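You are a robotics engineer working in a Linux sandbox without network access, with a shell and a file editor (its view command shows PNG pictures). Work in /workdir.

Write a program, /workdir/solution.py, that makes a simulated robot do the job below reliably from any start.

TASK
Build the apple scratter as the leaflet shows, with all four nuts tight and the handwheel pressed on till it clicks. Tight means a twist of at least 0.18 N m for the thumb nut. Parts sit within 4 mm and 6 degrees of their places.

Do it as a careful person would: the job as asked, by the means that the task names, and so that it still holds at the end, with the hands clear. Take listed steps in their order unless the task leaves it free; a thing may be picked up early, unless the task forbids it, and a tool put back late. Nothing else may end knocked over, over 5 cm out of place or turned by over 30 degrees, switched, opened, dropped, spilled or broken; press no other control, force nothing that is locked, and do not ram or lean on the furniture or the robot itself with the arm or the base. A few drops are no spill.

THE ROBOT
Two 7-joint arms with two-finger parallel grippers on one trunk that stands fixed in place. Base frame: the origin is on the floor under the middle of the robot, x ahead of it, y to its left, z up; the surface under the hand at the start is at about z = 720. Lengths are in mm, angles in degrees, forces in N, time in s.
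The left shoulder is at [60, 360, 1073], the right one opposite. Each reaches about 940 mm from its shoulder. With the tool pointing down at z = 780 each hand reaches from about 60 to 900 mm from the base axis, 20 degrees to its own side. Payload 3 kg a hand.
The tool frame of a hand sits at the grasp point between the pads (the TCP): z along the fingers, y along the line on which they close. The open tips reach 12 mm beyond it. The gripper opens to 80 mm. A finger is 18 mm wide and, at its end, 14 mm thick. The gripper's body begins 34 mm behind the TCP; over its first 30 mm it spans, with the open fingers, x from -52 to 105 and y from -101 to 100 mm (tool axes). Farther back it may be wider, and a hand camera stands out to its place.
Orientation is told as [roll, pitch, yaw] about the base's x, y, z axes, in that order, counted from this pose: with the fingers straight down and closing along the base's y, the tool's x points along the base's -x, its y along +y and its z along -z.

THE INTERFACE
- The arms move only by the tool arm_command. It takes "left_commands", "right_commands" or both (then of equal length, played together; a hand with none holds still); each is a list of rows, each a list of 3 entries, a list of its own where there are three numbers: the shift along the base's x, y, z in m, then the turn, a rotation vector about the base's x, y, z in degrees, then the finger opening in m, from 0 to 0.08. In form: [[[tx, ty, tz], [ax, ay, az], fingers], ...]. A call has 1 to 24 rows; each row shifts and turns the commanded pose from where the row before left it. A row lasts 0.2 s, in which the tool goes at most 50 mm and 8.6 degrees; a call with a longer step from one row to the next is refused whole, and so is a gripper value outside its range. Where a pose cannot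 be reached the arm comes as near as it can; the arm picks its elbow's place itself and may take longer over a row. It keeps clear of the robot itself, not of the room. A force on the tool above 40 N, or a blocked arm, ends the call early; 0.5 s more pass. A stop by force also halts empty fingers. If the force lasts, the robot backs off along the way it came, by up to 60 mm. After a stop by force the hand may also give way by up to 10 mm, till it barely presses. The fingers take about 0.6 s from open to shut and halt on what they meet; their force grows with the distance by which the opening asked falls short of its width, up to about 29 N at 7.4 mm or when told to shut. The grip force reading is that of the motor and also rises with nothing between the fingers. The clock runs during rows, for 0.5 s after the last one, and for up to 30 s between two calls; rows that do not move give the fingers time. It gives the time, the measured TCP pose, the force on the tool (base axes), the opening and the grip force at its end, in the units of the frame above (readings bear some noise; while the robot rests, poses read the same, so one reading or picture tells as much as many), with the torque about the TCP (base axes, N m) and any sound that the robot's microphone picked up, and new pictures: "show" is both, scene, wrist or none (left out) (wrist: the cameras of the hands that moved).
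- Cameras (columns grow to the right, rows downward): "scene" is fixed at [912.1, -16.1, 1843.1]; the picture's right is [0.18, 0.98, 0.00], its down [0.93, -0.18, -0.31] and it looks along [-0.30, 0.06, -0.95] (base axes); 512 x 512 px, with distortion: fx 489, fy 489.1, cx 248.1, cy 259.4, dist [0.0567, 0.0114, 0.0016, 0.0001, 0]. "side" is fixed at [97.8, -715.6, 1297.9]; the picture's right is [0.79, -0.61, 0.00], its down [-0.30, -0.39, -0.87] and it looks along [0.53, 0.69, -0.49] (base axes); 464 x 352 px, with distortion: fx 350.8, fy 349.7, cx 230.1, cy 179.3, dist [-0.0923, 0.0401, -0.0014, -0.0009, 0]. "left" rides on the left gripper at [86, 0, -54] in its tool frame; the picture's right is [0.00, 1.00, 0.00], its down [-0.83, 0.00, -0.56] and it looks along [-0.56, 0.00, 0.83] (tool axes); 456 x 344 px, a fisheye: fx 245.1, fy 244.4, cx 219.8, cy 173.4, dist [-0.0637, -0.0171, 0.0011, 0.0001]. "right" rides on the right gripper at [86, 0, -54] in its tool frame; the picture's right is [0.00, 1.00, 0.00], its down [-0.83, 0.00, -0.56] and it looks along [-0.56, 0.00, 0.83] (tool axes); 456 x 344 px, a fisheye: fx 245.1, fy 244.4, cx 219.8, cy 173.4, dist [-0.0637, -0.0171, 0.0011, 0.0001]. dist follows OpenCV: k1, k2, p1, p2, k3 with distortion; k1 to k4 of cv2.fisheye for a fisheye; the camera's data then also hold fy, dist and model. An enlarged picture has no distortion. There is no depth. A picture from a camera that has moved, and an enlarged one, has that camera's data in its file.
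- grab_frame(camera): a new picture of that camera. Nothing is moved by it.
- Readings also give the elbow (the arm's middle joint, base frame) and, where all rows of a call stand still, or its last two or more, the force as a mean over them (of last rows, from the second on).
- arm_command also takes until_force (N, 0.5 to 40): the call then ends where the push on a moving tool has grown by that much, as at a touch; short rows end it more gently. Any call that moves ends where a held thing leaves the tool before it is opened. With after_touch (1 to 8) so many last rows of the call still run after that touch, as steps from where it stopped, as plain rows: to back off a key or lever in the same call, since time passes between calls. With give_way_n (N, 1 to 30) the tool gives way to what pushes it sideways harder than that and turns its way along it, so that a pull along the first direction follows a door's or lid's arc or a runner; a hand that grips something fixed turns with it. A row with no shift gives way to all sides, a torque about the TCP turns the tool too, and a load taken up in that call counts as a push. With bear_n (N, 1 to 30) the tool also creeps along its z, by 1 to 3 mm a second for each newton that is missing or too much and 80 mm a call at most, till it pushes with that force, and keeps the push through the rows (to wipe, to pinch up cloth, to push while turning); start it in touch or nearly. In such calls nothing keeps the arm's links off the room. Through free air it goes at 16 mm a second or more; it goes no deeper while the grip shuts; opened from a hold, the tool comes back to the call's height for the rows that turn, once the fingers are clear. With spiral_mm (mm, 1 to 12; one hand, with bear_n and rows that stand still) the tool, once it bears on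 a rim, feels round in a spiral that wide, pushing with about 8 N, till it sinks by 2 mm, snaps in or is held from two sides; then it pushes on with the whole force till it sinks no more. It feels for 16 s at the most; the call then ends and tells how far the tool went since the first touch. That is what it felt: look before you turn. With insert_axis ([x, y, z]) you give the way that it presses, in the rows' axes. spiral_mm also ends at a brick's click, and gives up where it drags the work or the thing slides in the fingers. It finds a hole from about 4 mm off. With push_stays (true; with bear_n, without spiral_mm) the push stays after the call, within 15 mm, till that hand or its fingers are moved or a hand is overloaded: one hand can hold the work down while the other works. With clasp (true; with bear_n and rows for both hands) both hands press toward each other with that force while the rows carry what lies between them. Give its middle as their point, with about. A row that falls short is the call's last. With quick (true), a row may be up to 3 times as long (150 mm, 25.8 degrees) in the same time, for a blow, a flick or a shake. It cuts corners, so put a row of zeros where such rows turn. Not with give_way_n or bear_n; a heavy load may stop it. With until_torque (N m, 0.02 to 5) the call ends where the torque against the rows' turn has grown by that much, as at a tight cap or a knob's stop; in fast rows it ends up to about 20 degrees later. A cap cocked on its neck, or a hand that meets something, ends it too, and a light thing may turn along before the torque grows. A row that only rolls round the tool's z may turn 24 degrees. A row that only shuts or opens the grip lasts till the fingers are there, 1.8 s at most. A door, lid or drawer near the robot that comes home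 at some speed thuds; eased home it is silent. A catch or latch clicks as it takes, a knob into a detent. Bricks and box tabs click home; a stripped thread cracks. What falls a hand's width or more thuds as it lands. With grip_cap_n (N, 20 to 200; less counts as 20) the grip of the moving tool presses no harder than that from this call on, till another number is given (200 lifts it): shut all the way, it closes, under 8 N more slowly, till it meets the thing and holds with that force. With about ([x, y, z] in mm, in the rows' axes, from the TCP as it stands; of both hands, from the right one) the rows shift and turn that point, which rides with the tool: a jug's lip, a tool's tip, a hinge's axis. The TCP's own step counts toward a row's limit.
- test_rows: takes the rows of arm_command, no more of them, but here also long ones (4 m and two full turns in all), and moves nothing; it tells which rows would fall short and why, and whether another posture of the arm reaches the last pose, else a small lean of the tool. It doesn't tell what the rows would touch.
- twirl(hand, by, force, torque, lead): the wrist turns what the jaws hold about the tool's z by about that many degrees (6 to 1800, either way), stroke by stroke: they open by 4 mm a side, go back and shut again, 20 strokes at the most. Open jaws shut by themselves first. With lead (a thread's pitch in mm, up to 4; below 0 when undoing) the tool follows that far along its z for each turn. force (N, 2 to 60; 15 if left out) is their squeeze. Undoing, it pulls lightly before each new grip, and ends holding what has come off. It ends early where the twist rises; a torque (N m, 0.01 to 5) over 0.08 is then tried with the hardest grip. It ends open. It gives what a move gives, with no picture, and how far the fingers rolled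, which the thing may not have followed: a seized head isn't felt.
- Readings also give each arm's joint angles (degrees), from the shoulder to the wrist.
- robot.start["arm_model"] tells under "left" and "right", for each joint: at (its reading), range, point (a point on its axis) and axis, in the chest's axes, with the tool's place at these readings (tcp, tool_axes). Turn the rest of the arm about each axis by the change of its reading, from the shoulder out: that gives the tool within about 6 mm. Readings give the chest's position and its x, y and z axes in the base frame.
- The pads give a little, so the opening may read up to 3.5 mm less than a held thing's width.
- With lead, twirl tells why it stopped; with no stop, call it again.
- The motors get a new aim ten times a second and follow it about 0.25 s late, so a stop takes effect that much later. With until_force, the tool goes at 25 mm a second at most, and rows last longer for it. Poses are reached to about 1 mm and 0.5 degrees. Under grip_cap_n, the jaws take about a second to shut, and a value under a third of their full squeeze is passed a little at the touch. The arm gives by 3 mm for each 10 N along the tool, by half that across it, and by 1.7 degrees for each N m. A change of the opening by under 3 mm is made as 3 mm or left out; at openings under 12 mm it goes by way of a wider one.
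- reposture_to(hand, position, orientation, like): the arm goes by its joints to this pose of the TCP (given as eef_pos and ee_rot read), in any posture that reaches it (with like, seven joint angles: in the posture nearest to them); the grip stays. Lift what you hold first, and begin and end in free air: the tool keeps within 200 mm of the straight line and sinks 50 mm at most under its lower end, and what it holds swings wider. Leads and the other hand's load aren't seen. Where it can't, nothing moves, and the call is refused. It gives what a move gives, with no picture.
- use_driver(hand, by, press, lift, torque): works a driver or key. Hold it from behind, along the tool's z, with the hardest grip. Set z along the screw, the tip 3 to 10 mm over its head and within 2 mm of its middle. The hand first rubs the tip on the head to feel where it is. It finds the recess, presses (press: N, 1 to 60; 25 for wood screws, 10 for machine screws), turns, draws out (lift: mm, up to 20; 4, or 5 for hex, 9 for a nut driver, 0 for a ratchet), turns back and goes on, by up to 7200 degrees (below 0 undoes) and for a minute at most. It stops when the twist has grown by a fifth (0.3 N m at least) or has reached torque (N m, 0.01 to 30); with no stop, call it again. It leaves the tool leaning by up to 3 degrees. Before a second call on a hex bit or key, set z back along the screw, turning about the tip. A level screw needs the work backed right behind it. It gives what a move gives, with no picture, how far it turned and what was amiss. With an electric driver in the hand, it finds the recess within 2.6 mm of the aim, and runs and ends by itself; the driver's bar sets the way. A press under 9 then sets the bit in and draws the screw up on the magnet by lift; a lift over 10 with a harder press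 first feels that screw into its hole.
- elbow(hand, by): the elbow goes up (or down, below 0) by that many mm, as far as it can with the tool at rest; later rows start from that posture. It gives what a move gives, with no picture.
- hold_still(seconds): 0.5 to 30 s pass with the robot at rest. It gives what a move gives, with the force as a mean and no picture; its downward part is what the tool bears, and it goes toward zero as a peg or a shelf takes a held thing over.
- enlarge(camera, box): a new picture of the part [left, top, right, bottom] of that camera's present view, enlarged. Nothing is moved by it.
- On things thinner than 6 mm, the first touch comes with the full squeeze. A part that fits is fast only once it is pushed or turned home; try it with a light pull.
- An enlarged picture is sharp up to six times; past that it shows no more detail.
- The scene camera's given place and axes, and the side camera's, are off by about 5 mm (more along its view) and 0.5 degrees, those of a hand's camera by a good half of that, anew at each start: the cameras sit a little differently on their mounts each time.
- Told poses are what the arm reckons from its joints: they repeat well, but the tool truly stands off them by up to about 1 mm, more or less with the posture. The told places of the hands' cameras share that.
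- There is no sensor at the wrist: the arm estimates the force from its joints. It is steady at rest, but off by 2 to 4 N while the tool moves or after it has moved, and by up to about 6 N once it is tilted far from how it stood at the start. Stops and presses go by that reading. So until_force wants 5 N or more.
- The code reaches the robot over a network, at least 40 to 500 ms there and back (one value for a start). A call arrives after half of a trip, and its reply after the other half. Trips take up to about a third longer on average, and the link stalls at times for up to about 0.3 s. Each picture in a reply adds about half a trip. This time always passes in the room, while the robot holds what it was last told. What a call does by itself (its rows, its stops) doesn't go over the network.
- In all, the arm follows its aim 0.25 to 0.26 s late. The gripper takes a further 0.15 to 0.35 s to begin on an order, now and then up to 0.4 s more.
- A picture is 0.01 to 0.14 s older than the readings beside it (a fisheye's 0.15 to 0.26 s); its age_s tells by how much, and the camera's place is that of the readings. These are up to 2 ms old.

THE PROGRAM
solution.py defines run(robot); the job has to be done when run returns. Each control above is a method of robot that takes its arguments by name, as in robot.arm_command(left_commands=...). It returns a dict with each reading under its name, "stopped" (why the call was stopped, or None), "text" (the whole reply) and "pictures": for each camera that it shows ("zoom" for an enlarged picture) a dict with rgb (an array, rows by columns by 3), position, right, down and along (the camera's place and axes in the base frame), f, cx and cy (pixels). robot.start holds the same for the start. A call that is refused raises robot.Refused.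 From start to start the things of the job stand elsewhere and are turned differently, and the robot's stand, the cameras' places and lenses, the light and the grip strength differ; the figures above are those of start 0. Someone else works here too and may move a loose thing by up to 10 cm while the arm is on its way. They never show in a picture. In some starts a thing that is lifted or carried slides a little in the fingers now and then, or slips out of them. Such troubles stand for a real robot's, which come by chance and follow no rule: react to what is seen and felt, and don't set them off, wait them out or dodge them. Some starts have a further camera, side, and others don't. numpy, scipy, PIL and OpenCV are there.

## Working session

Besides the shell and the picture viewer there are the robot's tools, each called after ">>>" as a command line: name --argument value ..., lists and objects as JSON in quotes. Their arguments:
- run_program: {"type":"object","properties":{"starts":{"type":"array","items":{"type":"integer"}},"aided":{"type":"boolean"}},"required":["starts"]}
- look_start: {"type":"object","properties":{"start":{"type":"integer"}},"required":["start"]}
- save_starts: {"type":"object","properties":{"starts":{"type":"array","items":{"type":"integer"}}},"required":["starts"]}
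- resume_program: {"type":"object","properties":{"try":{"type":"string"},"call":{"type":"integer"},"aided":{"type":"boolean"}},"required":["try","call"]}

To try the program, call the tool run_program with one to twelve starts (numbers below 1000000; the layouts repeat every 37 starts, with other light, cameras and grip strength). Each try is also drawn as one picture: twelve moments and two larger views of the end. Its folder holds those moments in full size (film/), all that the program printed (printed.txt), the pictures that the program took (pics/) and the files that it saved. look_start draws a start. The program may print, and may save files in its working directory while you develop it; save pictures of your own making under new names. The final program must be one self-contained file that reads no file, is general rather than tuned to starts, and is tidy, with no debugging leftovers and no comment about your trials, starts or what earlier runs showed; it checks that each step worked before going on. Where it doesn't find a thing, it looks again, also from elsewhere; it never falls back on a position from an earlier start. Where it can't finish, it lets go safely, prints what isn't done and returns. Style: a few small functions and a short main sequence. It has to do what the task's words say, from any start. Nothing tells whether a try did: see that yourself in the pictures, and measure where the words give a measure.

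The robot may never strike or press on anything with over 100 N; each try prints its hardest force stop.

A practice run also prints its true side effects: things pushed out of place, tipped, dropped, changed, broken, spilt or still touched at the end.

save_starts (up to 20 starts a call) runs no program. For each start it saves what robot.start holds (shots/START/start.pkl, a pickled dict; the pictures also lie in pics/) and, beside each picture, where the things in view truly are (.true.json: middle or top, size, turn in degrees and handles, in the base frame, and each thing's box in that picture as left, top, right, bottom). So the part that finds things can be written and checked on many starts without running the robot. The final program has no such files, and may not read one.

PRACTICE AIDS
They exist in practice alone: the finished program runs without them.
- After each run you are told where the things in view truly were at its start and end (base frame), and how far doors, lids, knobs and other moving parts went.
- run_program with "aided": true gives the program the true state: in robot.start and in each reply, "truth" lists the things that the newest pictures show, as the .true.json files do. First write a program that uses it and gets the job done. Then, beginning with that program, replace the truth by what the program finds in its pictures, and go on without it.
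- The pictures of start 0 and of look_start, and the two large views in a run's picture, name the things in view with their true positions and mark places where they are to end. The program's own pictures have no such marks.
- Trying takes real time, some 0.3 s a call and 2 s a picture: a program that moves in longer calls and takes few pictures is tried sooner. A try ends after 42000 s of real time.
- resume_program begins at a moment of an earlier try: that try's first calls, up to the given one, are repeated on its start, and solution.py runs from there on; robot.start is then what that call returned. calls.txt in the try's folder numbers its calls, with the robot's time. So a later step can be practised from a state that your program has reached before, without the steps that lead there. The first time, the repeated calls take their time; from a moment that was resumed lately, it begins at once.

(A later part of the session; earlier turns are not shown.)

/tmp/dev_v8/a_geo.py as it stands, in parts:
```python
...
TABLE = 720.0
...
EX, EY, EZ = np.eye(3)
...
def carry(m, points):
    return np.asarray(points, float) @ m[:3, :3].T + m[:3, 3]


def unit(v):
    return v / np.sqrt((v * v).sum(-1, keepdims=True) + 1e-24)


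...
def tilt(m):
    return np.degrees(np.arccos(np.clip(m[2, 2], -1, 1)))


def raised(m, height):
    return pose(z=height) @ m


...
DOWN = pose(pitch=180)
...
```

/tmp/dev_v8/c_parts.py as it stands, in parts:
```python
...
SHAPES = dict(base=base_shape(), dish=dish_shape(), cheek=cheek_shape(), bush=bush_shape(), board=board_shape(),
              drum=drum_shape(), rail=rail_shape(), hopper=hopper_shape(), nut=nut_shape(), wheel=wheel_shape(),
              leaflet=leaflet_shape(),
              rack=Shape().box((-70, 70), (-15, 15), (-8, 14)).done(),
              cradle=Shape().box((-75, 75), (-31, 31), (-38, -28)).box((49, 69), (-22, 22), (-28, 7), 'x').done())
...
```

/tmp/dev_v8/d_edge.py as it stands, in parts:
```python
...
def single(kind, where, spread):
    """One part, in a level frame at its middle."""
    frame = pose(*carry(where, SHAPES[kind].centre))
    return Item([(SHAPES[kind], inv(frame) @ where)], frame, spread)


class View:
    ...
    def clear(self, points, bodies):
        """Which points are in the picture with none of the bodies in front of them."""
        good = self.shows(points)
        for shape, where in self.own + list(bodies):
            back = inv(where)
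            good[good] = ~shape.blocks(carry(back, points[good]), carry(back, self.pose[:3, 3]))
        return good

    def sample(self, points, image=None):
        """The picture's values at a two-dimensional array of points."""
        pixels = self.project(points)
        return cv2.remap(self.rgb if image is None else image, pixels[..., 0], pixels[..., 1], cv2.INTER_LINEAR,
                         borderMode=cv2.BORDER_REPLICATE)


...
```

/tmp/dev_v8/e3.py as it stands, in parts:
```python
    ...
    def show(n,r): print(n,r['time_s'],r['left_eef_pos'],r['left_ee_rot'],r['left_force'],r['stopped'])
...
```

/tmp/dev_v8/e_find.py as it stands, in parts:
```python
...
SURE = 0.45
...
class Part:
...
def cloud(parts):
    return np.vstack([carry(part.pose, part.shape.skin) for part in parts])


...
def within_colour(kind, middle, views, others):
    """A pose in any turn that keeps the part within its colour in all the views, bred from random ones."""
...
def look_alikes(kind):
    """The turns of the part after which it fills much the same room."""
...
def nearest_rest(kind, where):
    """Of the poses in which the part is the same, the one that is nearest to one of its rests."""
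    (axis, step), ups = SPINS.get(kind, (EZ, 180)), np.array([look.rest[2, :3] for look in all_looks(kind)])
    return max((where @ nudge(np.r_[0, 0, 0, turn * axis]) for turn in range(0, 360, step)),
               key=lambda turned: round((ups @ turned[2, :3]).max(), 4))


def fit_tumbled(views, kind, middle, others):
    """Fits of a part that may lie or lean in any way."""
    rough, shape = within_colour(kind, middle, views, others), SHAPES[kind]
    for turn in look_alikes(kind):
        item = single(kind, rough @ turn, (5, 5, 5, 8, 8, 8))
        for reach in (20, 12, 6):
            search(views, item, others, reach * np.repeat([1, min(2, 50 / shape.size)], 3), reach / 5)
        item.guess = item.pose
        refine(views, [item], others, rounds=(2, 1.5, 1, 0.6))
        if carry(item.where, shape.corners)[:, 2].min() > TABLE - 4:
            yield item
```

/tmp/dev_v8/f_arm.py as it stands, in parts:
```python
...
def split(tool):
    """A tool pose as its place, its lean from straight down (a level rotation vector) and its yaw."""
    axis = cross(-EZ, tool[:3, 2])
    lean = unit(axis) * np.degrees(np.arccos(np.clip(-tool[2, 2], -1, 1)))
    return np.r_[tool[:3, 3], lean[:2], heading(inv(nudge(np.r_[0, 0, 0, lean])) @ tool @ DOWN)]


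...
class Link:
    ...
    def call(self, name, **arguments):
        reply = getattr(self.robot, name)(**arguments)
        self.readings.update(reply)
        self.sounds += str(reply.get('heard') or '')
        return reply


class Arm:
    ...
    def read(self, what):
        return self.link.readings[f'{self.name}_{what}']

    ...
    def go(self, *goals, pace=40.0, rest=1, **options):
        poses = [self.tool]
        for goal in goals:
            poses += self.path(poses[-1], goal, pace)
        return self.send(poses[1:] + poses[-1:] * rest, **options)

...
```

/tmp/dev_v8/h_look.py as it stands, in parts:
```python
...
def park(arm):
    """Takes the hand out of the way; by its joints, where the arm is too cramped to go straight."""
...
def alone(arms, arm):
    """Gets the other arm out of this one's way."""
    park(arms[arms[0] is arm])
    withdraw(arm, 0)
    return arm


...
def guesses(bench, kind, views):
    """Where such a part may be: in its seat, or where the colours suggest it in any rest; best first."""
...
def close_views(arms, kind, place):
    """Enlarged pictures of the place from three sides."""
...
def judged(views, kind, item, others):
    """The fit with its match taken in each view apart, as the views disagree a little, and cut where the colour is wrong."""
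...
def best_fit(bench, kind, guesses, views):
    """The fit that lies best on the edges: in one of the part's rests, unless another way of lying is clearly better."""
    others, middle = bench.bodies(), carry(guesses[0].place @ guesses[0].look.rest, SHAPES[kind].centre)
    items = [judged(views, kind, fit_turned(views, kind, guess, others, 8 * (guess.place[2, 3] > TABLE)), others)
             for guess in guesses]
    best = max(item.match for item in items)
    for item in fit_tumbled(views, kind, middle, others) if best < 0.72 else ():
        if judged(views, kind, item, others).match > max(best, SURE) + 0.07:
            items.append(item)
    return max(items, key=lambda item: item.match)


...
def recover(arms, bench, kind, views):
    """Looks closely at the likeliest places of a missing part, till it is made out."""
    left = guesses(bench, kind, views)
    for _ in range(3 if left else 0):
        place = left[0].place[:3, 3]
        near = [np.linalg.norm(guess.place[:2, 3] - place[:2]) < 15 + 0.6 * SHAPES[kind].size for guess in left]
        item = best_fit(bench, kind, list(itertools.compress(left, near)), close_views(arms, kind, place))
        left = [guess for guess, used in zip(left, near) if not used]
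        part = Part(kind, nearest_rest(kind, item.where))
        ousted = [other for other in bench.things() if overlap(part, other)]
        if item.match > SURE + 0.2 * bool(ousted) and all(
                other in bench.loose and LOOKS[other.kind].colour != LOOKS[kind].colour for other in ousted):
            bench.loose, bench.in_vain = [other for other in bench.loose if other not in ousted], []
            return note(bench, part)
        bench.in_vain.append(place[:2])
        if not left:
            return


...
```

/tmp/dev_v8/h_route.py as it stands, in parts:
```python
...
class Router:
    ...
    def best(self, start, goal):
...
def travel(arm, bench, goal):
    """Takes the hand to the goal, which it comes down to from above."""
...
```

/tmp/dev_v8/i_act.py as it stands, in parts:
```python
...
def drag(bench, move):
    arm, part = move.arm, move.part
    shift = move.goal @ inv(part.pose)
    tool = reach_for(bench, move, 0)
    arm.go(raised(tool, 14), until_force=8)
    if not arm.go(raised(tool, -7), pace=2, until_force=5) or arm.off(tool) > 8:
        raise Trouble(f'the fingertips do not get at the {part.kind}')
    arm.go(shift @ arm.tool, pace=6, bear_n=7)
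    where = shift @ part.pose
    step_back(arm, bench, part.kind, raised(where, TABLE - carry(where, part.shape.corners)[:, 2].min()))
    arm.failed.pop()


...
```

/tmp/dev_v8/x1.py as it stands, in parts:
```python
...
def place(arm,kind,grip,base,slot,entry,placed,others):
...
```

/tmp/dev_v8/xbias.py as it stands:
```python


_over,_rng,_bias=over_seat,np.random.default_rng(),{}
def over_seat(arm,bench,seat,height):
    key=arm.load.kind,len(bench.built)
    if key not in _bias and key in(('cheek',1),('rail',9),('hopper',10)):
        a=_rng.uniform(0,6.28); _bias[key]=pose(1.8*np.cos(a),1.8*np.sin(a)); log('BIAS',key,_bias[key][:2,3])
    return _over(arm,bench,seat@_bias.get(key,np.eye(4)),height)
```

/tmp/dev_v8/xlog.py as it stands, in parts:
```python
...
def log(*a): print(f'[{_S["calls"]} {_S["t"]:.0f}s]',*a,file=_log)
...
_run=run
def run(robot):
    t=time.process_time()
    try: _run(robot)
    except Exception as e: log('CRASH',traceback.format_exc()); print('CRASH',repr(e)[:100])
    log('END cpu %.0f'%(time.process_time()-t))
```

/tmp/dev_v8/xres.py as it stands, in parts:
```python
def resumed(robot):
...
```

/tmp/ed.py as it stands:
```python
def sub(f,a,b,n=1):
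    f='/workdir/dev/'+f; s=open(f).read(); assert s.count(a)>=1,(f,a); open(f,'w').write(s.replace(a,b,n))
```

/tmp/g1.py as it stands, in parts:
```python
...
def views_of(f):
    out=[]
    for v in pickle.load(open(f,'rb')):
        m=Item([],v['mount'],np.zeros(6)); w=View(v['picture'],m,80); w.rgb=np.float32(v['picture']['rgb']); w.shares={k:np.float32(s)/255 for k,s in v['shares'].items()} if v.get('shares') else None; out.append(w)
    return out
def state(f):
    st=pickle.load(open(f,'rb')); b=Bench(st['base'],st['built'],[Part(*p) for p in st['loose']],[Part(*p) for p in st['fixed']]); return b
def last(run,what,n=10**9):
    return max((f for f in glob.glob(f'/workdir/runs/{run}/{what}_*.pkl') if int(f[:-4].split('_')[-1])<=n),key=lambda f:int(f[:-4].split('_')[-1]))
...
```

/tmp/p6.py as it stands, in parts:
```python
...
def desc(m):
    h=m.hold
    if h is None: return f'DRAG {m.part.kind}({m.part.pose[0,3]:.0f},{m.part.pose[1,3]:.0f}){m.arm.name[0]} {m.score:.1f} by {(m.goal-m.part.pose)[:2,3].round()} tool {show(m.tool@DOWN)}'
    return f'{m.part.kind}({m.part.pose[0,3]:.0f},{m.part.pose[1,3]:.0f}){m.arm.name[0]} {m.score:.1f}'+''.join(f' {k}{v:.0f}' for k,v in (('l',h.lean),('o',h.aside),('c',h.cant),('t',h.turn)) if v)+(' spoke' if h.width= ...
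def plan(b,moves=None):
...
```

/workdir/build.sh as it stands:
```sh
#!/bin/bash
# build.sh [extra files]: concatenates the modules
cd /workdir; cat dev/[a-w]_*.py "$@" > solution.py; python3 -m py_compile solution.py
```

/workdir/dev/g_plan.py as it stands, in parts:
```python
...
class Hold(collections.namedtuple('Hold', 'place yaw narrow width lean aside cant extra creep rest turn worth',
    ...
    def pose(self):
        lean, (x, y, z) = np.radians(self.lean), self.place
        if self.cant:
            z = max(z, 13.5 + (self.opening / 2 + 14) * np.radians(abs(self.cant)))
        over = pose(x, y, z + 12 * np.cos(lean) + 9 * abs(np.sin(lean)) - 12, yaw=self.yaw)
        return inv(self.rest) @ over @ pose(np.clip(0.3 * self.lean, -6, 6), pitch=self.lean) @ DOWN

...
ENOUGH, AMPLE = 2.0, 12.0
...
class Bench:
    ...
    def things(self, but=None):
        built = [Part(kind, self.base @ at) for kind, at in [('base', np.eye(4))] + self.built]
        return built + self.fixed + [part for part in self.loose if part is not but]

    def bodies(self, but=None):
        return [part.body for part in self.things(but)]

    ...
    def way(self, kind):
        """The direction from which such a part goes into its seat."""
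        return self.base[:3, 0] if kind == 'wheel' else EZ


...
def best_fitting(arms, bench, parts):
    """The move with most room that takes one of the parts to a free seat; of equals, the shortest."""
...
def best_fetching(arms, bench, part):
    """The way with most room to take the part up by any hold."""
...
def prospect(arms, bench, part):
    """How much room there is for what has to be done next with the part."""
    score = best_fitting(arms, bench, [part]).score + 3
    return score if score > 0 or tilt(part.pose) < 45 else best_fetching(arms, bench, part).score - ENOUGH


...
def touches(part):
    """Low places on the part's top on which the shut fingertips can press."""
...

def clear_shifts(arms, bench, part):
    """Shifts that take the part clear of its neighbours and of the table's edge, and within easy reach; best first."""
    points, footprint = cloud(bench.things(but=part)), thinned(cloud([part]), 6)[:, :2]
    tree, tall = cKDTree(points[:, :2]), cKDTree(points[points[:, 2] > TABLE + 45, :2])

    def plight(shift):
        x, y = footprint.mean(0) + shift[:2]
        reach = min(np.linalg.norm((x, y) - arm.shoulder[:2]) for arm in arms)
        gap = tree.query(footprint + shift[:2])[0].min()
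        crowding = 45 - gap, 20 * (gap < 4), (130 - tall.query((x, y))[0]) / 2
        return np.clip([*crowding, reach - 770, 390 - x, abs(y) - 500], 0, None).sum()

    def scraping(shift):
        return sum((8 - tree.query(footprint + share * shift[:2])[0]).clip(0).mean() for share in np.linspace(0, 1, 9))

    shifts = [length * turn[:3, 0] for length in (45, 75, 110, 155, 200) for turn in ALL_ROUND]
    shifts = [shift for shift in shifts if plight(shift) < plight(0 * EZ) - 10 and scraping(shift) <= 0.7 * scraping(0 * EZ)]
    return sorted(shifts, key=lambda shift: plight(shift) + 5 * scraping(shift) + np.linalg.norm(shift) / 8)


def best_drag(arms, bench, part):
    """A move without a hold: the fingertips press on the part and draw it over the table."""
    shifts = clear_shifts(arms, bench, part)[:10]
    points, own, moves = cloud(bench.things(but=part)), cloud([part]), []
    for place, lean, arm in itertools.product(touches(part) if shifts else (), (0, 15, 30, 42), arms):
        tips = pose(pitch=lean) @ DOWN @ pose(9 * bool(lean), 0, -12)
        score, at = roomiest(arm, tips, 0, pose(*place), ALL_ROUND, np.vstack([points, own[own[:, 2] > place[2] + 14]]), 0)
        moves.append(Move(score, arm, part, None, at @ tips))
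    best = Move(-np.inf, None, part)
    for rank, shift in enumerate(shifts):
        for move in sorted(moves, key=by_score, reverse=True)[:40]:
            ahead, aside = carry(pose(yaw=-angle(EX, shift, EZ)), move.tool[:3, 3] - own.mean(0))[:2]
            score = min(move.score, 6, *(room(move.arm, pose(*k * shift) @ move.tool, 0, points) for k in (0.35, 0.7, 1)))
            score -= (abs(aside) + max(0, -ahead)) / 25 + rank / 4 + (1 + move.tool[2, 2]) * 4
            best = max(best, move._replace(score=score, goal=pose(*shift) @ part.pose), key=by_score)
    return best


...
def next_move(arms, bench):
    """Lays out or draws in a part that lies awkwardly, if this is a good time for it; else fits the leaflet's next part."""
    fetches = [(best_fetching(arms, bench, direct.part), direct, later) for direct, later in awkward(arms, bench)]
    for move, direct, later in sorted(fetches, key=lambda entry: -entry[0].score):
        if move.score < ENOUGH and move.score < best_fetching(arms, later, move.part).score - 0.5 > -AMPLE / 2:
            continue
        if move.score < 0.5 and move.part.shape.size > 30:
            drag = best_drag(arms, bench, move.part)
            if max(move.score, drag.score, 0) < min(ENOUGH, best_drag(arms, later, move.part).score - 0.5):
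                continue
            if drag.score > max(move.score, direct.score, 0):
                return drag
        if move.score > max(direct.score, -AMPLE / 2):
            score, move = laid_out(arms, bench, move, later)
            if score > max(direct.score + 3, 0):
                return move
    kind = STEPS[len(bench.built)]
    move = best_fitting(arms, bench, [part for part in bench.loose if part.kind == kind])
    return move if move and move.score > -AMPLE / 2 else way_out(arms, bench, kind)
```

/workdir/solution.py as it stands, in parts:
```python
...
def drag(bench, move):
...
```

```bash
cd /workdir; cat /tmp/ed.py; python3 - <<'EOF'
exec(open('/tmp/ed.py').read())
sub('e_find.py','''def fit_tumbled(views, kind, middle, others):
    """Fits of a part that may lie or lean in any way."""
    rough, shape = within_colour(kind, middle, views, others), SHAPES[kind]
    for turn in look_alikes(kind):
        item = single(kind, rough @ turn, (5, 5, 5, 8, 8, 8))
''','''def fit_tumbled(views, kind, middle, others, at_rest):
    """Fits of a part that may lie or lean in any way, or nearly as it would at rest."""
    rough, shape = within_colour(kind, middle, views, others), SHAPES[kind]
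    for where in [rough @ turn for turn in look_alikes(kind)] + [at_rest]:
        item = single(kind, where, (5, 5, 5, 8, 8, 8))
''')
sub('e_find.py','''            yield item
''','''            yield item


def faced(views, where, others):
    """A cheek's pose, turned so that its grooves are on the face that shows dark streaks across the grain."""
    votes = 0
    for view, side, y in itertools.product(views, (1, -1), (38, -38)):
        patch = np.stack(np.meshgrid(10.3 * side, y + np.linspace(-12, 12, 33), np.arange(48, 95, 3)), -1)[:, 0]
        patch = carry(where, patch)
        seen = view.clear(patch.reshape(-1, 3), others).reshape(33, -1).all(0)
        if side * unit(view.pose[:3, 3] - patch[16, 0]) @ where[:3, 0] > 0.3 and seen.sum() > 5:
            profile = np.median(np.log(view.sample(patch).mean(2) + 6)[:, seen], axis=1)
            streak = cv2.morphologyEx(profile[None], cv2.MORPH_BLACKHAT, np.ones((1, 15))).max()
            votes -= side * (min(streak, 0.2) - 0.1)
    return where @ pose(yaw=180 * (votes < 0))
''')
sub('h_look.py','''    best = max(item.match for item in items)
    for item in fit_tumbled(views, kind, middle, others) if best < 0.72 else ():
        if judged(views, kind, item, others).match > max(best, SURE) + 0.07:
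            items.append(item)
''','''    best = max(items, key=lambda item: item.match)
    for item in fit_tumbled(views, kind, middle, others, best.where) if best.match < 0.72 else ():
        if judged(views, kind, item, others).match > max(best.match, SURE) + 0.07:
            items.append(item)
''')
sub('h_look.py','''        item = best_fit(bench, kind, list(itertools.compress(left, near)), close_views(arms, kind, place))
        left = [guess for guess, used in zip(left, near) if not used]
        part = Part(kind, nearest_rest(kind, item.where))
''','''        close = close_views(arms, kind, place)
        item = best_fit(bench, kind, list(itertools.compress(left, near)), close)
        left = [guess for guess, used in zip(left, near) if not used]
        part = Part(kind, faced(close, item.where, bench.bodies()) if kind == 'cheek' else nearest_rest(kind, item.where))
''')
sub('g_plan.py','''    """How much room there is for what has to be done next with the part."""
    score = best_fitting(arms, bench, [part]).score + 3
    return score if score > 0 or tilt(part.pose) < 45 else best_fetching(arms, bench, part).score - ENOUGH
''','''    """How much room there is to fit the part, or else to turn it further upright."""
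    score = best_fitting(arms, bench, [part]).score + 3
    if score > 0 or tilt(part.pose) < 45:
        return score
    move = best_fetching(arms, bench, part)
    return move.score - ENOUGH if move.hold and move.hold.turn else score
''')
EOF
cat > /tmp/f2.py <<'EOF'
exec(open('/tmp/d8.py').read().split("CASES=")[0])
def odd(b,kind): return max((p for p in b.loose if p.kind==kind),key=lambda p:tilt(p.pose))
b=state(last('035_start202','state',1024)); print(plan(b))
b=state(last('035_start202','state',949)); print(plan(b))
for run,n in (('035_start200',663),('035_start206',157),('035_start201',197),('035_start210',735)):
    f=last(run,'views',n); b=state(f.replace('views','state')); v=views_of(f); close=views_of(f'/workdir/runs/{run}/close_{n}.pkl')
    G=guesses(b,'cheek',v); near=[g for g in G if np.linalg.norm(g.place[:2,3]-G[0].place[:2,3])<15+.6*SHAPES['cheek'].size]
    r=best_fit(b,'cheek',near,close); print(run,show(r.where),'%.2f'%r.match,show(faced(close,r.where,b.bodies())))
EOF
python3 /tmp/f2.py
```

```text
def sub(f,a,b,n=1):
    f='/workdir/dev/'+f; s=open(f).read(); assert s.count(a)>=1,(f,a); open(f,'w').write(s.replace(a,b,n))
 @9[rail(533,-208)l 9.9] 12s/2
 @9[rail(656,-141)r 11.3 l-20 t90] 12s/2
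035_start200 (674.2 205.7 730.7 | 1.04 -78.86 -91.15) 0.80 (674.2 205.7 730.7 | 1.04 -78.86 -91.15)
035_start206 (328.0 34.5 732.0 | 0.22 -73.52 95.33) 0.77 (328.0 34.5 732.0 | -0.22 73.52 -84.67)
035_start201 (530.8 70.1 730.3 | -110.79 -90.00 0.00) 0.83 (530.8 70.1 730.3 | -69.21 90.00 0.00)
035_start210 (640.8 -94.0 742.3 | -0.00 -0.00 -94.24) 0.03 (640.8 -94.0 742.3 | 0.00 0.00 85.76)
```

>>> save_starts --starts '[209,200,206]'

```text
shots/209: start.pkl, pics/000_scene.true.json, pics/000_right.true.json, pics/000_left.true.json, pics/000_side.true.json
shots/200: start.pkl, pics/000_scene.true.json, pics/000_right.true.json, pics/000_left.true.json, pics/000_side.true.json
shots/206: start.pkl, pics/000_scene.true.json, pics/000_right.true.json, pics/000_left.true.json, pics/000_side.true.json
```

```bash
cd /workdir; cp dev/xres.py dev/xres0.py; python3 - <<'EOF'
s=open('/workdir/dev/xres.py').read()
s=s[:s.index('def run(robot):')]
open('/workdir/dev/xres.py','w').write(s)
EOF
cat > dev/xdrag.py <<'EOF'
def true_cheek(arm,near):
    r=arm.link.call('grab_frame',camera='scene')
    T=[t for t in r['truth'] if 'cheek' in str(t.get('name','')).lower() or 'side' in str(t.get('name','')).lower()]
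    return min(T,key=lambda t:np.linalg.norm(np.array(t.get('middle',t.get('top')))[:2]-near[:2]))
def run(robot):
    arms,bench=resumed(robot)
    p=max((p for p in bench.loose if p.kind=='cheek'),key=lambda p:tilt(p.pose)); arm=alone(arms,arms[0]); arm.opening=0
    r=arm.link.call('grab_frame',camera='scene'); print([t for t in r['truth']][:3])
    try:
      for k,(f,lean,pace) in enumerate(((7,0,6),(7,15,6),(14,0,6),(14,15,6),(21,0,6),(21,15,6),(14,30,6),(7,30,6),(14,15,3),(14,15,12))):
        t=true_cheek(arm,p.pose[:3,3]); c=np.array(t.get('middle',t.get('top')),float)
        d=np.array([(-60,60)[k%2],0,0.])
        tool=pose(c[0]+np.sign(d[0])*25,c[1]-15,TABLE+20,yaw=0)@pose(pitch=lean)@DOWN@pose(9*bool(lean),0,-12)
        travel(arm,bench,raised(tool,70)); arm.go(raised(tool,14),until_force=8); arm.go(raised(tool,-7),pace=2,until_force=5)
        a=arm.tool; arm.go(pose(*d)@arm.tool,pace=pace,bear_n=f); F=arm.read('force'); e=arm.tool
        arm.go(raised(arm.tool,70)); arm.go(pose(0,150,100)@arm.tool)
        t2=true_cheek(arm,c); print(f,lean,pace,'tool',(e-a)[:3,3].round(1),'cheek',(np.array(t2.get('middle',t2.get('top')))-c).round(1),'F',F)
    except Exception: print(traceback.format_exc())
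    park(arm)
EOF
echo 035_start209/state_598 > /tmp/res.txt; ./build.sh dev/xlog.py dev/xres.py dev/xdrag.py; ls shots/209; python3 -c "
import json,glob; f=glob.glob('/workdir/shots/209/pics/*scene*.true.json')[0]; print(open(f).read()[:700])"
```

```text
pics
start.pkl
{"time_s": 0.0, "things": [{"name": "scratter base", "centre": [583.0, 75.0, 801.0], "size": [164.0, 210.0, 161.0], "yaw": -90.0, "tilt": 0, "foot_top_z": [720.0, 881.0], "box": [212, 203, 293, 320]}, {"name": "pulp dish", "centre": [354.0, 406.0, 735.0], "size": [85.0, 125.0, 30.0], "yaw": -128.0, "tilt": 0, "foot_top_z": [720.0, 750.0], "box": [44, 328, 120, 403]}, {"name": "oak cheek", "centre": [564.0, 192.0, 770.0], "size": [20.0, 190.0, 100.0], "yaw": -89.0, "tilt": 0, "foot_top_z": [720.0, 820.0], "box": [187, 218, 208, 318]}, {"name": "top rail", "centre": [597.0, -75.0, 731.0], "size": [20.0, 190.0, 22.0], "yaw": -78.0, "tilt": 0, "foot_top_z": [720.0, 742.0], "box": [309, 227, 337,
```

```bash
cd /workdir; sed -i "s/t.get('middle',t.get('top'))/t['centre']/g; s/t2.get('middle',t2.get('top'))/t2['centre']/g; s/ or 'side' in str(t.get('name','')).lower()//; s/print(\[t for t in r\['truth'\]\]\[:3\])/pass/" dev/xdrag.py; ./build.sh dev/xlog.py dev/xres.py dev/xdrag.py; grep -n "truth" dev/xtruth.py dev/xbias.py | head -5
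```

```text
(no output)
```

>>> resume_program --try "035_start209" --call 598 --aided true

```text
start 209: the program ran to its end; ended at 1507 s after 99 calls; force stops 2, the hardest at 40 N; side effects: none; picture: runs/037_start209/film.png
truly, at the start (base frame, mm): scratter base middle [583.0, 75.0, 801.0], turned -90.0 degrees; pulp dish middle [354.0, 406.0, 735.0], turned -128.0 degrees; oak cheek middle [564.0, 192.0, 770.0], turned -89.0 degrees; top rail middle [597.0, -75.0, 731.0], turned -78.0 degrees; bronze bush middle [399.0, -27.0, 733.0], turned -81.0 degrees; oak cheek middle [520.0, 251.0, 770.0], turned 91.0 degrees; top rail middle [567.0, -152.0, 731.0], turned -97.0 degrees; bronze bush middle [429.0, -149.0, 733.0], turned 132.0 degrees; breast board middle [550.0, 350.0, 768.0], turned 0.0 degrees; breast board middle [550.0, 310.0, 768.0], turned 0.0 degrees; studded drum middle [741.0, 259.0, 758.0], turned 180.0 degrees; green hopper middle [534.0, -309.0, 751.0], turned 27.0 degrees; thumb nut middle [751.0, 9.0, 731.0], turned -83.0 degrees; thumb nut middle [746.0, -113.0, 731.0], turned 88.0 degrees; thumb nut middle [809.0, 215.0, 731.0], turned -163.0 degrees; thumb nut middle [769.0, -64.0, 731.0], turned 172.0 degrees
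truly, at the end (base frame, mm): scratter base middle [648.0, 65.0, 801.0], turned -101.0 degrees; pulp dish middle [648.0, 65.0, 750.0], turned 79.0 degrees; oak cheek middle [661.0, 123.0, 790.0], turned 79.0 degrees; top rail middle [680.0, 460.0, 731.0], turned -90.0 degrees; bronze bush middle [399.0, -27.0, 733.0], turned -81.0 degrees; oak cheek middle [469.0, 219.0, 730.0], turned 52.0 degrees; top rail middle [567.0, -152.0, 731.0], turned -97.0 degrees; bronze bush middle [429.0, -149.0, 733.0], turned 132.0 degrees; breast board middle [550.0, 350.0, 768.0], turned 0.0 degrees; breast board middle [551.0, 310.0, 768.0], turned 0.0 degrees; studded drum middle [461.0, 518.0, 748.0], turned 89.0 degrees; green hopper middle [534.0, -309.0, 751.0], turned 27.0 degrees; thumb nut middle [379.0, 80.0, 731.0], turned -8.0 degrees; thumb nut middle [746.0, -113.0, 731.0], turned 88.0 degrees; thumb nut middle [809.0, 215.0, 731.0], turned -163.0 degrees; thumb nut middle [340.0, -221.0, 731.0], turned 36.0 degrees
7 0 6 tool [-59.4   0.5  -0.3] cheek [-59.   0.   0.] F [0.0, -1.4, 7.3]
7 15 6 tool [53.3 -0.9  1. ] cheek [44. -1.  0.] F [-24.2, 0.1, 15.2]
14 0 6 tool [-55.8  -1.1   0.2] cheek [-57.  -1.   0.] F [5.3, 2.0, 14.2]
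14 15 6 tool [59.9 -1.  -0.5] cheek [59. -1.  0.] F [-1.7, -0.3, 15.1]
21 0 6 tool [-55.7  -1.3  -0.2] cheek [-58.   0.   0.] F [6.4, -0.1, 19.5]
21 15 6 tool [59.2 -1.  -0.3] cheek [59. -2.  0.] F [-5.6, 0.3, 26.3]
14 30 6 tool [-60.2  -1.   -0.3] cheek [-30.   0.   0.] F [4.9, -1.7, 9.2]
7 30 6 tool [57.9 -0.7 -0.2] cheek [53. -1.  0.] F [-5.7, -0.5, 18.1]
14 15 3 tool [-58.4  -0.4  -0.2] cheek [-13.  -1.   0.] F [3.6, -0.5, 9.8]
14 15 12 tool [16.3 -1.8  0.3] cheek [8. 0. 0.] F [0.6, 0.2, 0.5]
```

```bash
cd /workdir; python3 - <<'EOF'
exec(open('/tmp/ed.py').read())
sub('i_act.py',"pace=6, bear_n=7)","pace=6, bear_n=12 if part.shape.size > 30 else 7)")
EOF
cat > /tmp/f3.py <<'EOF'
exec(open('/tmp/d8.py').read().split("CASES=")[0])
def odd(b,kind): return max((p for p in b.loose if p.kind==kind),key=lambda p:tilt(p.pose))
ims=[]
for run,n in (('035_start200',1028),('035_start210',9999),('035_start211',9999)):
  fs=sorted(glob.glob(f'/workdir/runs/{run}/state_*.pkl'),key=lambda f:int(f[:-4].split('_')[-1]))
  for f in fs[::-1]:
    b=state(f)
    if int(f[:-4].split('_')[-1])<=n+5 and any(p.kind=='cheek' and tilt(p.pose)>30 for p in b.loose): break
  p=odd(b,'cheek')
  print(f,len(b.built),show(p.pose),'fetch %.1f'%best_fetching(arms,b,p).score,'drag %.1f'%best_drag(arms,b,p).score,'shifts',len(clear_shifts(arms,b,p)),'touches',len(touches(p)))
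  im=np.full((500,500,3),255,np.uint8); c=p.pose[:2,3]
  for q in b.things():
    for x,y,z in cloud([q]): cv2.circle(im,(int(250-(y-c[1])),int(250-(x-c[0]))),1,(0,0,255) if q is p else (0,int(min(255,(z-720)*2)),0),-1)
  ims.append(im)
cv2.imwrite('/tmp/a.png',np.hstack(ims))
EOF
python3 /tmp/f3.py
```

```text
/workdir/runs/035_start200/state_908.pkl 1 (701.5 178.8 730.2 | -94.39 -90.00 0.00) fetch -19.3 drag -inf shifts 0 touches 19
/workdir/runs/035_start210/state_1386.pkl 1 (466.3 72.6 730.4 | -106.21 -90.00 0.00) fetch 7.0 drag -inf shifts 0 touches 24
/workdir/runs/035_start211/state_1271.pkl 2 (596.4 -4.4 764.6 | 87.17 68.14 -0.75) fetch -10.5 drag 5.1 shifts 38 touches 7
```

View /tmp/a.png

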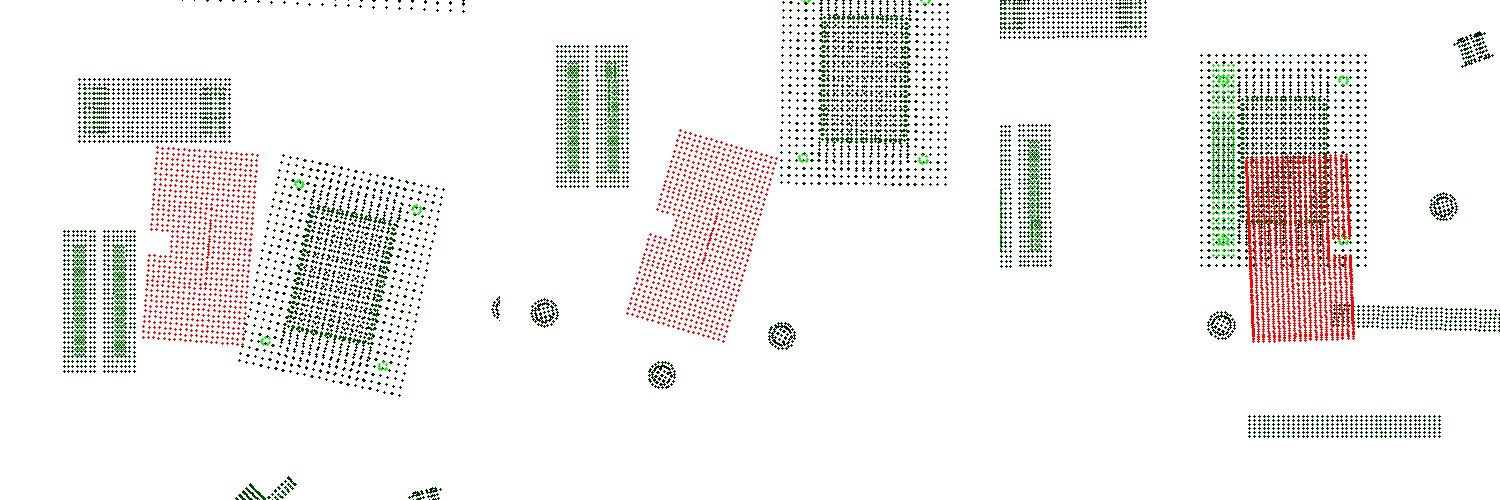

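```bash
cd /workdir; python3 - <<'EOF'
exec(open('/tmp/ed.py').read())
sub('g_plan.py','''    shifts = [shift for shift in shifts if plight(shift) < plight(0 * EZ) - 10 and scraping(shift) <= 0.7 * scraping(0 * EZ)]
    return sorted(shifts, key=lambda shift: plight(shift) + 5 * scraping(shift) + np.linalg.norm(shift) / 8)
''','''    shifts = [shift for shift in shifts if plight(shift) < plight(0 * EZ) - 10]
    smooth, tight = ([shift for shift in shifts if scraping(shift) <= k * scraping(0 * EZ)] for k in (0.7, 2))
    return sorted(smooth or tight, key=lambda shift: plight(shift) + 5 * scraping(shift) + np.linalg.norm(shift) / 8)
''')
EOF
cat > /tmp/f4.py <<'EOF'
exec(open('/tmp/d8.py').read().split("CASES=")[0])
def odd(b,kind): return max((p for p in b.loose if p.kind==kind),key=lambda p:tilt(p.pose))
b=state('/workdir/runs/035_start200/state_908.pkl'); p=odd(b,'cheek')
print(clear_shifts(arms,b,p)); m=best_drag(arms,b,p); print(m.arm and desc(m)); print(plan(b))
EOF
python3 /tmp/f4.py; grep -n "FIT\|STAGE\|DRAG\|TROUBLE\|BEST\|SLIP" runs/035_start210/log.txt | cut -c1-200 | sed -n '8,200p' | sed 's/tool (.*) open/open/; s/ to (.*//' | cut -c1-150 | tail -42
```

```text
[]
None
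 TROUBLE no way to take a cheek to its place 13s/4
115:[673 1516s] BEST cheek (474.8 74.1 732.0 | 0.5 -67.7 -106.6) m=0.86/0.88
116:[684 1544s] BEST cheek (474.8 73.9 731.4 | 0.9 -67.9 -107.0) m=0.88/0.79
117:[698 1576s] BEST cheek (646.5 19.7 732.7 | -0.0 -0.0 89.2) m=0.05/1.36
121:[735 1657s] BEST cheek (528.2 114.0 748.9 | -71.4 90.0 0.0) m=0.53/1.30
123:[735 1657s] STAGE cheek right score 1.2 from (477.8 83.7 730.9 | 0.1 -65.8 -109.5) open 80 l0 o0 c0 t90
126:[742 1684s] TROUBLE in pick the cheek is not where it was
131:[785 1760s] BEST cheek (466.3 72.6 730.4 | -106.2 -90.0 0.0) m=0.50/0.78
133:[785 1760s] DRAG cheek left score 3.5 from (528.2 114.0 748.9 | -71.4 90.0 0.0) tool (509.8 169.3 770.4 | 0.0 42.0 -105.0)
139:[795 1808s] TROUBLE in drag the cheek is not where it was
143:[835 1893s] BEST cheek (473.1 73.1 731.6 | 0.8 -68.6 -106.8) m=0.80/1.32
145:[835 1893s] DRAG cheek right score 5.9 from (473.1 73.1 731.6 | 0.8 -68.6 -106.8) tool (471.0 92.4 764.2 | -0.0 15.0 60.0)
152:[848 1954s] TROUBLE in drag the cheek is not where it was
156:[891 2032s] BEST cheek (530.4 114.1 745.7 | -74.9 90.0 0.0) m=0.50/1.56
158:[891 2032s] DRAG cheek left score 2.5 from (530.4 114.1 745.7 | -74.9 90.0 0.0) tool (506.0 130.8 770.1 | 0.0 30.0 15.0)
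161:[899 2078s] TROUBLE in drag the fingertips do not get at the cheek
165:[943 2164s] BEST cheek (472.4 72.2 731.3 | 0.4 -69.1 -106.4) m=0.80/1.31
167:[943 2164s] DRAG cheek right score 5.8 from (472.4 72.2 731.3 | 0.4 -69.1 -106.4) tool (469.9 88.7 764.1 | 0.0 15.0 120.0)
174:[959 2228s] TROUBLE in drag the cheek is not where it was
178:[999 2307s] BEST cheek (472.3 71.4 731.1 | 0.2 -69.6 -106.1) m=0.79/1.34
180:[999 2307s] DRAG cheek right score 5.8 from (472.3 71.4 731.1 | 0.2 -69.6 -106.1) tool (471.6 90.5 764.0 | 0.0 15.0 75.0)
187:[1012 2367s] TROUBLE in drag the cheek is not where it was
190:[1052 2454s] BEST cheek (635.0 -108.5 739.4 | -0.0 0.0 -93.4) m=0.04/1.31
192:[1068 2487s] BEST cheek (586.0 23.9 731.3 | 0.0 0.0 179.4) m=0.17/1.34
194:[1085 2519s] BEST cheek (471.8 70.8 731.2 | 0.2 -69.9 -106.0) m=0.79/1.32
196:[1085 2519s] DRAG cheek left score 5.6 from (471.8 70.8 731.2 | 0.2 -69.9 -106.0) tool (468.5 99.6 764.1 | 0.0 15.0 -45.0)
201:[1094 2570s] TROUBLE in drag the cheek is not where it was
205:[1135 2648s] BEST cheek (471.4 70.5 730.8 | 0.1 -70.1 -105.9) m=0.80/1.33
207:[1135 2648s] STAGE cheek left score 1.0 from (471.4 70.5 730.8 | 0.1 -70.1 -105.9) open 80 l0 o0 c0 t90
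211:[1150 2687s] TROUBLE in pick the hand does not get at the cheek
215:[1191 2770s] BEST cheek (471.6 71.0 730.9 | 0.0 -69.9 -105.8) m=0.80/1.35
217:[1191 2770s] DRAG cheek right score 5.7 from (471.6 71.0 730.9 | 0.0 -69.9 -105.8) tool (473.7 90.4 763.9 | 0.0 15.0 105.0)
224:[1205 2831s] TROUBLE in drag the cheek is not where it was
228:[1245 2907s] BEST cheek (471.3 70.5 730.9 | 0.1 -70.4 -105.7) m=0.79/1.34
230:[1245 2907s] DRAG cheek left score 5.8 from (471.3 70.5 730.9 | 0.1 -70.4 -105.7) tool (472.5 91.2 763.9 | 0.0 15.0 -15.0)
236:[1256 2962s] TROUBLE in drag the cheek is not where it was
240:[1295 3050s] BEST cheek (471.0 70.0 731.3 | 0.2 -70.7 -105.7) m=0.79/1.32
242:[1295 3050s] STAGE cheek left score -2.6 from (471.0 70.0 731.3 | 0.2 -70.7 -105.7) open 80 l0 o0 c0 t90
246:[1306 3089s] TROUBLE in pick the hand does not get at the cheek
250:[1347 3170s] BEST cheek (471.0 70.1 731.0 | -0.2 -70.5 -105.4) m=0.79/1.34
252:[1347 3170s] STAGE rail left score 10.3 from (432.1 -137.0 720.1 | -0.0 0.0 156.7) open 32 l30 o0 c0 t0
258:[1376 3263s] DRAG cheek left score 5.8 from (471.0 70.1 731.0 | -0.2 -70.5 -105.4) tool (472.7 92.2 764.0 | -0.0 15.0 -30.0)
264:[1386 3316s] TROUBLE in drag the cheek is not where it was
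```

```bash
cd /workdir; sed -i 's/for length in (45, 75, 110, 155, 200) for/for length in (45, 75, 110, 155, 200, 250) for/' dev/g_plan.py; python3 /tmp/f4.py
```

```text
[]
None
 @2[drum(415,192)r 7.7 l10] @2[DRAG cheek(702,179)l 3.6 by [-250.    0.] tool (665.3 251.9 753.6 | 0.00 15.00 -105.00)] @2[cheek(452,179)r 6.9 t90] 68s/20
```

```bash
cd /workdir; cp dev/g_plan.py /tmp/g_plan_tight.py; python3 - <<'EOF'
exec(open('/tmp/ed.py').read())
sub('g_plan.py','''    shifts = [shift for shift in shifts if plight(shift) < plight(0 * EZ) - 10]
    smooth, tight = ([shift for shift in shifts if scraping(shift) <= k * scraping(0 * EZ)] for k in (0.7, 2))
    return sorted(smooth or tight, key=lambda shift: plight(shift) + 5 * scraping(shift) + np.linalg.norm(shift) / 8)
''','''    shifts = [shift for shift in shifts if plight(shift) < plight(0 * EZ) - 10 and scraping(shift) <= 0.7 * scraping(0 * EZ)]
    return sorted(shifts, key=lambda shift: plight(shift) + 5 * scraping(shift) + np.linalg.norm(shift) / 8)
''')
EOF
python3 /tmp/f4.py; ./build.sh; awk '{ if (length($0)>120) n++ } END {print n}' solution.py; awk '{print length($0)}' solution.py | sort -n | tail -3; python3 -m pyflakes solution.py 2>&1 | head; python3 - <<'EOF'
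import re
s=open('/workdir/solution.py').read()
names=set(re.findall(r'^\s*def (\w+)',s,re.M))|set(re.findall(r'^([A-Z_]{2,}) *=',s,re.M))
print([n for n in names if len(re.findall(r'\b'+n+r'\b',s))<2])
EOF
```

```text
[]
None
 TROUBLE no way to take a cheek to its place 12s/4
32
128
130
130
python3.13: No module named pyflakes
['run']
```

```bash
cd /workdir; python3 - <<'EOF'
exec(open('/tmp/ed.py').read())
sub('g_plan.py','''def clear_shifts(arms, bench, part):
    """Shifts that take the part clear of its neighbours and of the table's edge, and within easy reach; best first."""
''','''def clear_shifts(arms, bench, part, rubbing):
    """Shifts that take the part clear of its neighbours and of the table's edge, and within easy reach; best first.

    On its way it may rub on its neighbours so many times as much as it does now.
    """
''')
sub('g_plan.py','''    shifts = [shift for shift in shifts if plight(shift) < plight(0 * EZ) - 10 and scraping(shift) <= 0.7 * scraping(0 * EZ)]
''','''    shifts = [shift for shift in shifts if plight(shift) < plight(0 * EZ) - 10]
    shifts = [shift for shift in shifts if scraping(shift) <= rubbing * scraping(0 * EZ)]
''')
sub('g_plan.py','def best_drag(arms, bench, part):','def best_drag(arms, bench, part, rubbing=2.0):')
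sub('g_plan.py','clear_shifts(arms, bench, part)[:10]','clear_shifts(arms, bench, part, rubbing)[:10]')
sub('g_plan.py','''            drag = best_drag(arms, bench, move.part)
            if max(move.score, drag.score, 0) < min(ENOUGH, best_drag(arms, later, move.part).score - 0.5):
''','''            drag, drag_later = (best_drag(arms, when, move.part, 0.7) for when in (bench, later))
            if max(move.score, drag.score, 0) < min(ENOUGH, drag_later.score - 0.5):
''')
EOF
sed -i 's/clear_shifts(arms,b,p)/clear_shifts(arms,b,p,2)/' /tmp/f4.py; python3 /tmp/f4.py; ./build.sh; awk 'length($0)>120 {print NR": "$0}' solution.py
```

```text
[]
None
 @2[drum(415,192)r 7.7 l10] @2[board(650,309)l 3.1 l10] @2[board(480,200)r 3.8 l20] TROUBLE no way to take a cheek to its place 56s/17
268:     return Shape(0.3, 1.5).rod((0, 0, 0), (0, 0, 9), 9.4).rod((0, 0, 9), (0, 0, 22), 13.2).holes([(0, 0)], 22, 4.2).done()
553:               rail=[(-90, -90), (90,)], bush=[(0, -90), (90, 0, -90), (180, 0, -90)], nut=[(0, -90), (0, -67), (0, 180)])
630:     return [upright] + [Look(upright.colour, rest, 0.7 * carry(rest, shape.corners)[:, 2].max(), period, turns) for rest in rests]
636:     seen = np.min([colour_map(views, look.colour, support + k * look.level, known) for k in (1, 0.3)[:1 + on_end]], axis=0)
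659:     if other.kind in ('base', 'wheel') or other.kind in ('hopper', 'dish') and cloud([part])[:, 2].min() > other.pose[2, 3] + 2:
667:     ranges = np.array([7, 7, height, 0, 0, min(8, 500 / SHAPES[kind].size) * (guess.look.period * len(guess.look.turns) > 1)])
681:     for guess in guesses[:count] + [guess for guess in guesses[count:] if guess.score > 0.75 * guesses[count - 1].score]:
833:         """Brings the elbow back over the arm, as it drifts aside on the way. The hand swings, so a long way is gone aloft."""
860:         first, second = (np.linalg.norm(end[:3] - corner[:3]) + 3 * upright * np.hypot(*end[3:5]) + 1e-6 for end in (a, b))
910:             shake = [goal @ nudge(k * np.array([1.2, 1.2, 0, 0.4, 0.4, 0.7])) for k in (1, -0.75, 0.5, -0.3, 0.15, 0, 0)]
1004:     return ([Hold(place, yaw, width + 12, width, lean, extra=-3, rest=rest, turn=turn) for yaw, lean in ((0, -27), (180, 48))]
1012:     return [Hold((-place[0], carry(rest, (0, 0, place[1]))[1], place[2]), 0, opening, width, lean, creep=creep, rest=rest,
1043:                 bush=holds([(0, 0, 23)], [90], 38, 26, LEANS, CANTS) + holds([(0, 0, 19)], [90], 38, 26, LEANS, ASIDES, extra=1)
1056:                 nut=holds([(0, 0, 21)], [0], 38, 26.4, LEANS, CANTS) + holds([(0, 0, 25)], [0], 38, 26.4, LEANS, CANTS, extra=1)
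1058:                 + righting('nut', (0, -90), (-4, 0, 15.5), 26.4, 22) + righting('nut', (0, -67), (-4, 0, 16.5), 26.4, 24)
1077:     """How far the arm is from the ends of its reach and its joints, the other arm and the walls, scaled as a clearance."""
1208:                 worth = min(score, move.score) + 0.1 * (score + move.score) - np.linalg.norm((goal - part.pose)[:2, 3]) / 200
1210:                     best, rank = move._replace(score=min(score, move.score), goal=goal, seat=inv(bench.base) @ goal), worth
1321:         score, at = roomiest(arm, tips, 0, pose(*place), ALL_ROUND, np.vstack([points, own[own[:, 2] > place[2] + 14]]), 0)
1327:             score = min(move.score, 6, *(room(move.arm, pose(*k * shift) @ move.tool, 0, points) for k in (0.35, 0.7, 1)))
1351:         if other is not part and np.linalg.norm((other.pose - part.pose)[:2, 3]) < 120 + part.shape.size + other.shape.size:
1352:             cleared = Bench(bench.base, bench.built, [loose for loose in bench.loose if loose is not other], bench.fixed)
1370:     """Lays out or draws in a part that lies awkwardly, if this is a good time for it; else fits the leaflet's next part."""
1437:         pose(x + ahead, arm.side * y, 1080, yaw=arm.side * yaw) for x, y in ((360, 430), (640, 430), (640, 110), (360, 110))])]
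1454:         middle, ends = (view.sample(carry(turned, np.stack(np.meshgrid(x, -105, np.arange(7, 16)), -1)[0]))[..., 1].mean()
1466:     in_stand = part.kind in STANDS and abs(part.pose[2, 3] - TABLE - LOOKS[part.kind].rest[2, 3]) < 3 and tilt(part.pose) < 3
1518:     """The fit with its match taken in each view apart, as the views disagree a little, and cut where the colour is wrong."""
1532:     """The fit that lies best on the edges: in one of the part's rests, unless another way of lying is clearly better."""
1548:         if part.kind == STEPS[len(bench.built)] and (np.abs(step) < (3, 3, 8.5 if nut else 3, 4, 4, 8 if nut else 4)).all():
1564:         part = Part(kind, faced(close, item.where, bench.bodies()) if kind == 'cheek' else nearest_rest(kind, item.where))
1617:         return tool[2, 3] + max((self.near[cells(bulk)] + 24 - bulk[:, 2]).max(), (self.far[cells(axes)] + 75 - axes[:, 2]).max())
```

```bash
cd /workdir; cp /tmp/g_plan_tight.py dev/g_plan.py; python3 /tmp/f4.py | tail -1; grep -n "lengths\|for length in" dev/g_plan.py; ls /tmp/*.txt /tmp/p6* 2>/dev/null | head -20; (python3 /tmp/p6.py $(seq 0 18) > /tmp/p6_a.txt 2>&1 &) ; (python3 /tmp/p6.py $(seq 19 36) > /tmp/p6_b.txt 2>&1 &) ; sleep 500; cat /tmp/p6_a.txt /tmp/p6_b.txt | cut -c1-260
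```

```text
366:    shifts = [length * turn[:3, 0] for length in (45, 75, 110, 155, 200, 250) for turn in ALL_ROUND]
/tmp/ma.txt
/tmp/mb.txt
/tmp/o1.txt
/tmp/o2.txt
/tmp/p6.py
/tmp/p6a.txt
/tmp/p6a.txt
/tmp/p6b.txt
/tmp/p6b.txt
/tmp/pa.txt
/tmp/pb.txt
/tmp/plans_a.txt
/tmp/plans_b.txt
/tmp/res.txt
0  c n r n n 38s/4
1  n r n n 39s/6
2  b b 30s/2
3  n w n @0[nut(829,31)l 3.1 l37 c6] 60s/9
4  b n n @0[nut(826,-9)r 3.4 l20 o24 c4] 37s/6
5  w b b n n n 45s/4
6  n r c n b @0[rail(791,-59)r 4.9 l-20 o24 c4] 116s/27
7  n @0[nut(796,40)l 4.1 l-10 c-8] @0[bush(819,-34)l 0.3 l-20 c2] 37s/6
8  n n w b n b 45s/4
9  n w 29s/3
19  r n n b 37s/4
20  c b r n n 50s/6
21  n n r b n 51s/7
22  n n n 41s/7
23  n n w n @0[nut(817,-13)r 4.0 l16 c-0] n 62s/9
24  n n r 32s/3
25  n n r n @0[nut(881,222)l 3.5 l20 c-8] 42s/5
26  r n @0[nut(914,249)l 4.4 l-26 o24 c3] @0[nut(834,-25)r 1.3 l-15 c8] @11[DRAG wheel(941,-370)r 3.9 by [-110.    0.] tool (895.3 -395.6 745.4 | 0.00 42.00 -135.00)] 182s/15Traceback (most recent call last):
  File "/tmp/f4.py", line 4, in <module>
    print(clear_shifts(arms,b,p,2)); m=best_drag(arms,b,p); print(m.arm and desc(m)); print(plan(b))
          ~~~~~~~~~~~~^^^^^^^^^^^^
TypeError: clear_shifts() takes 3 positional arguments but 4 were given
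```

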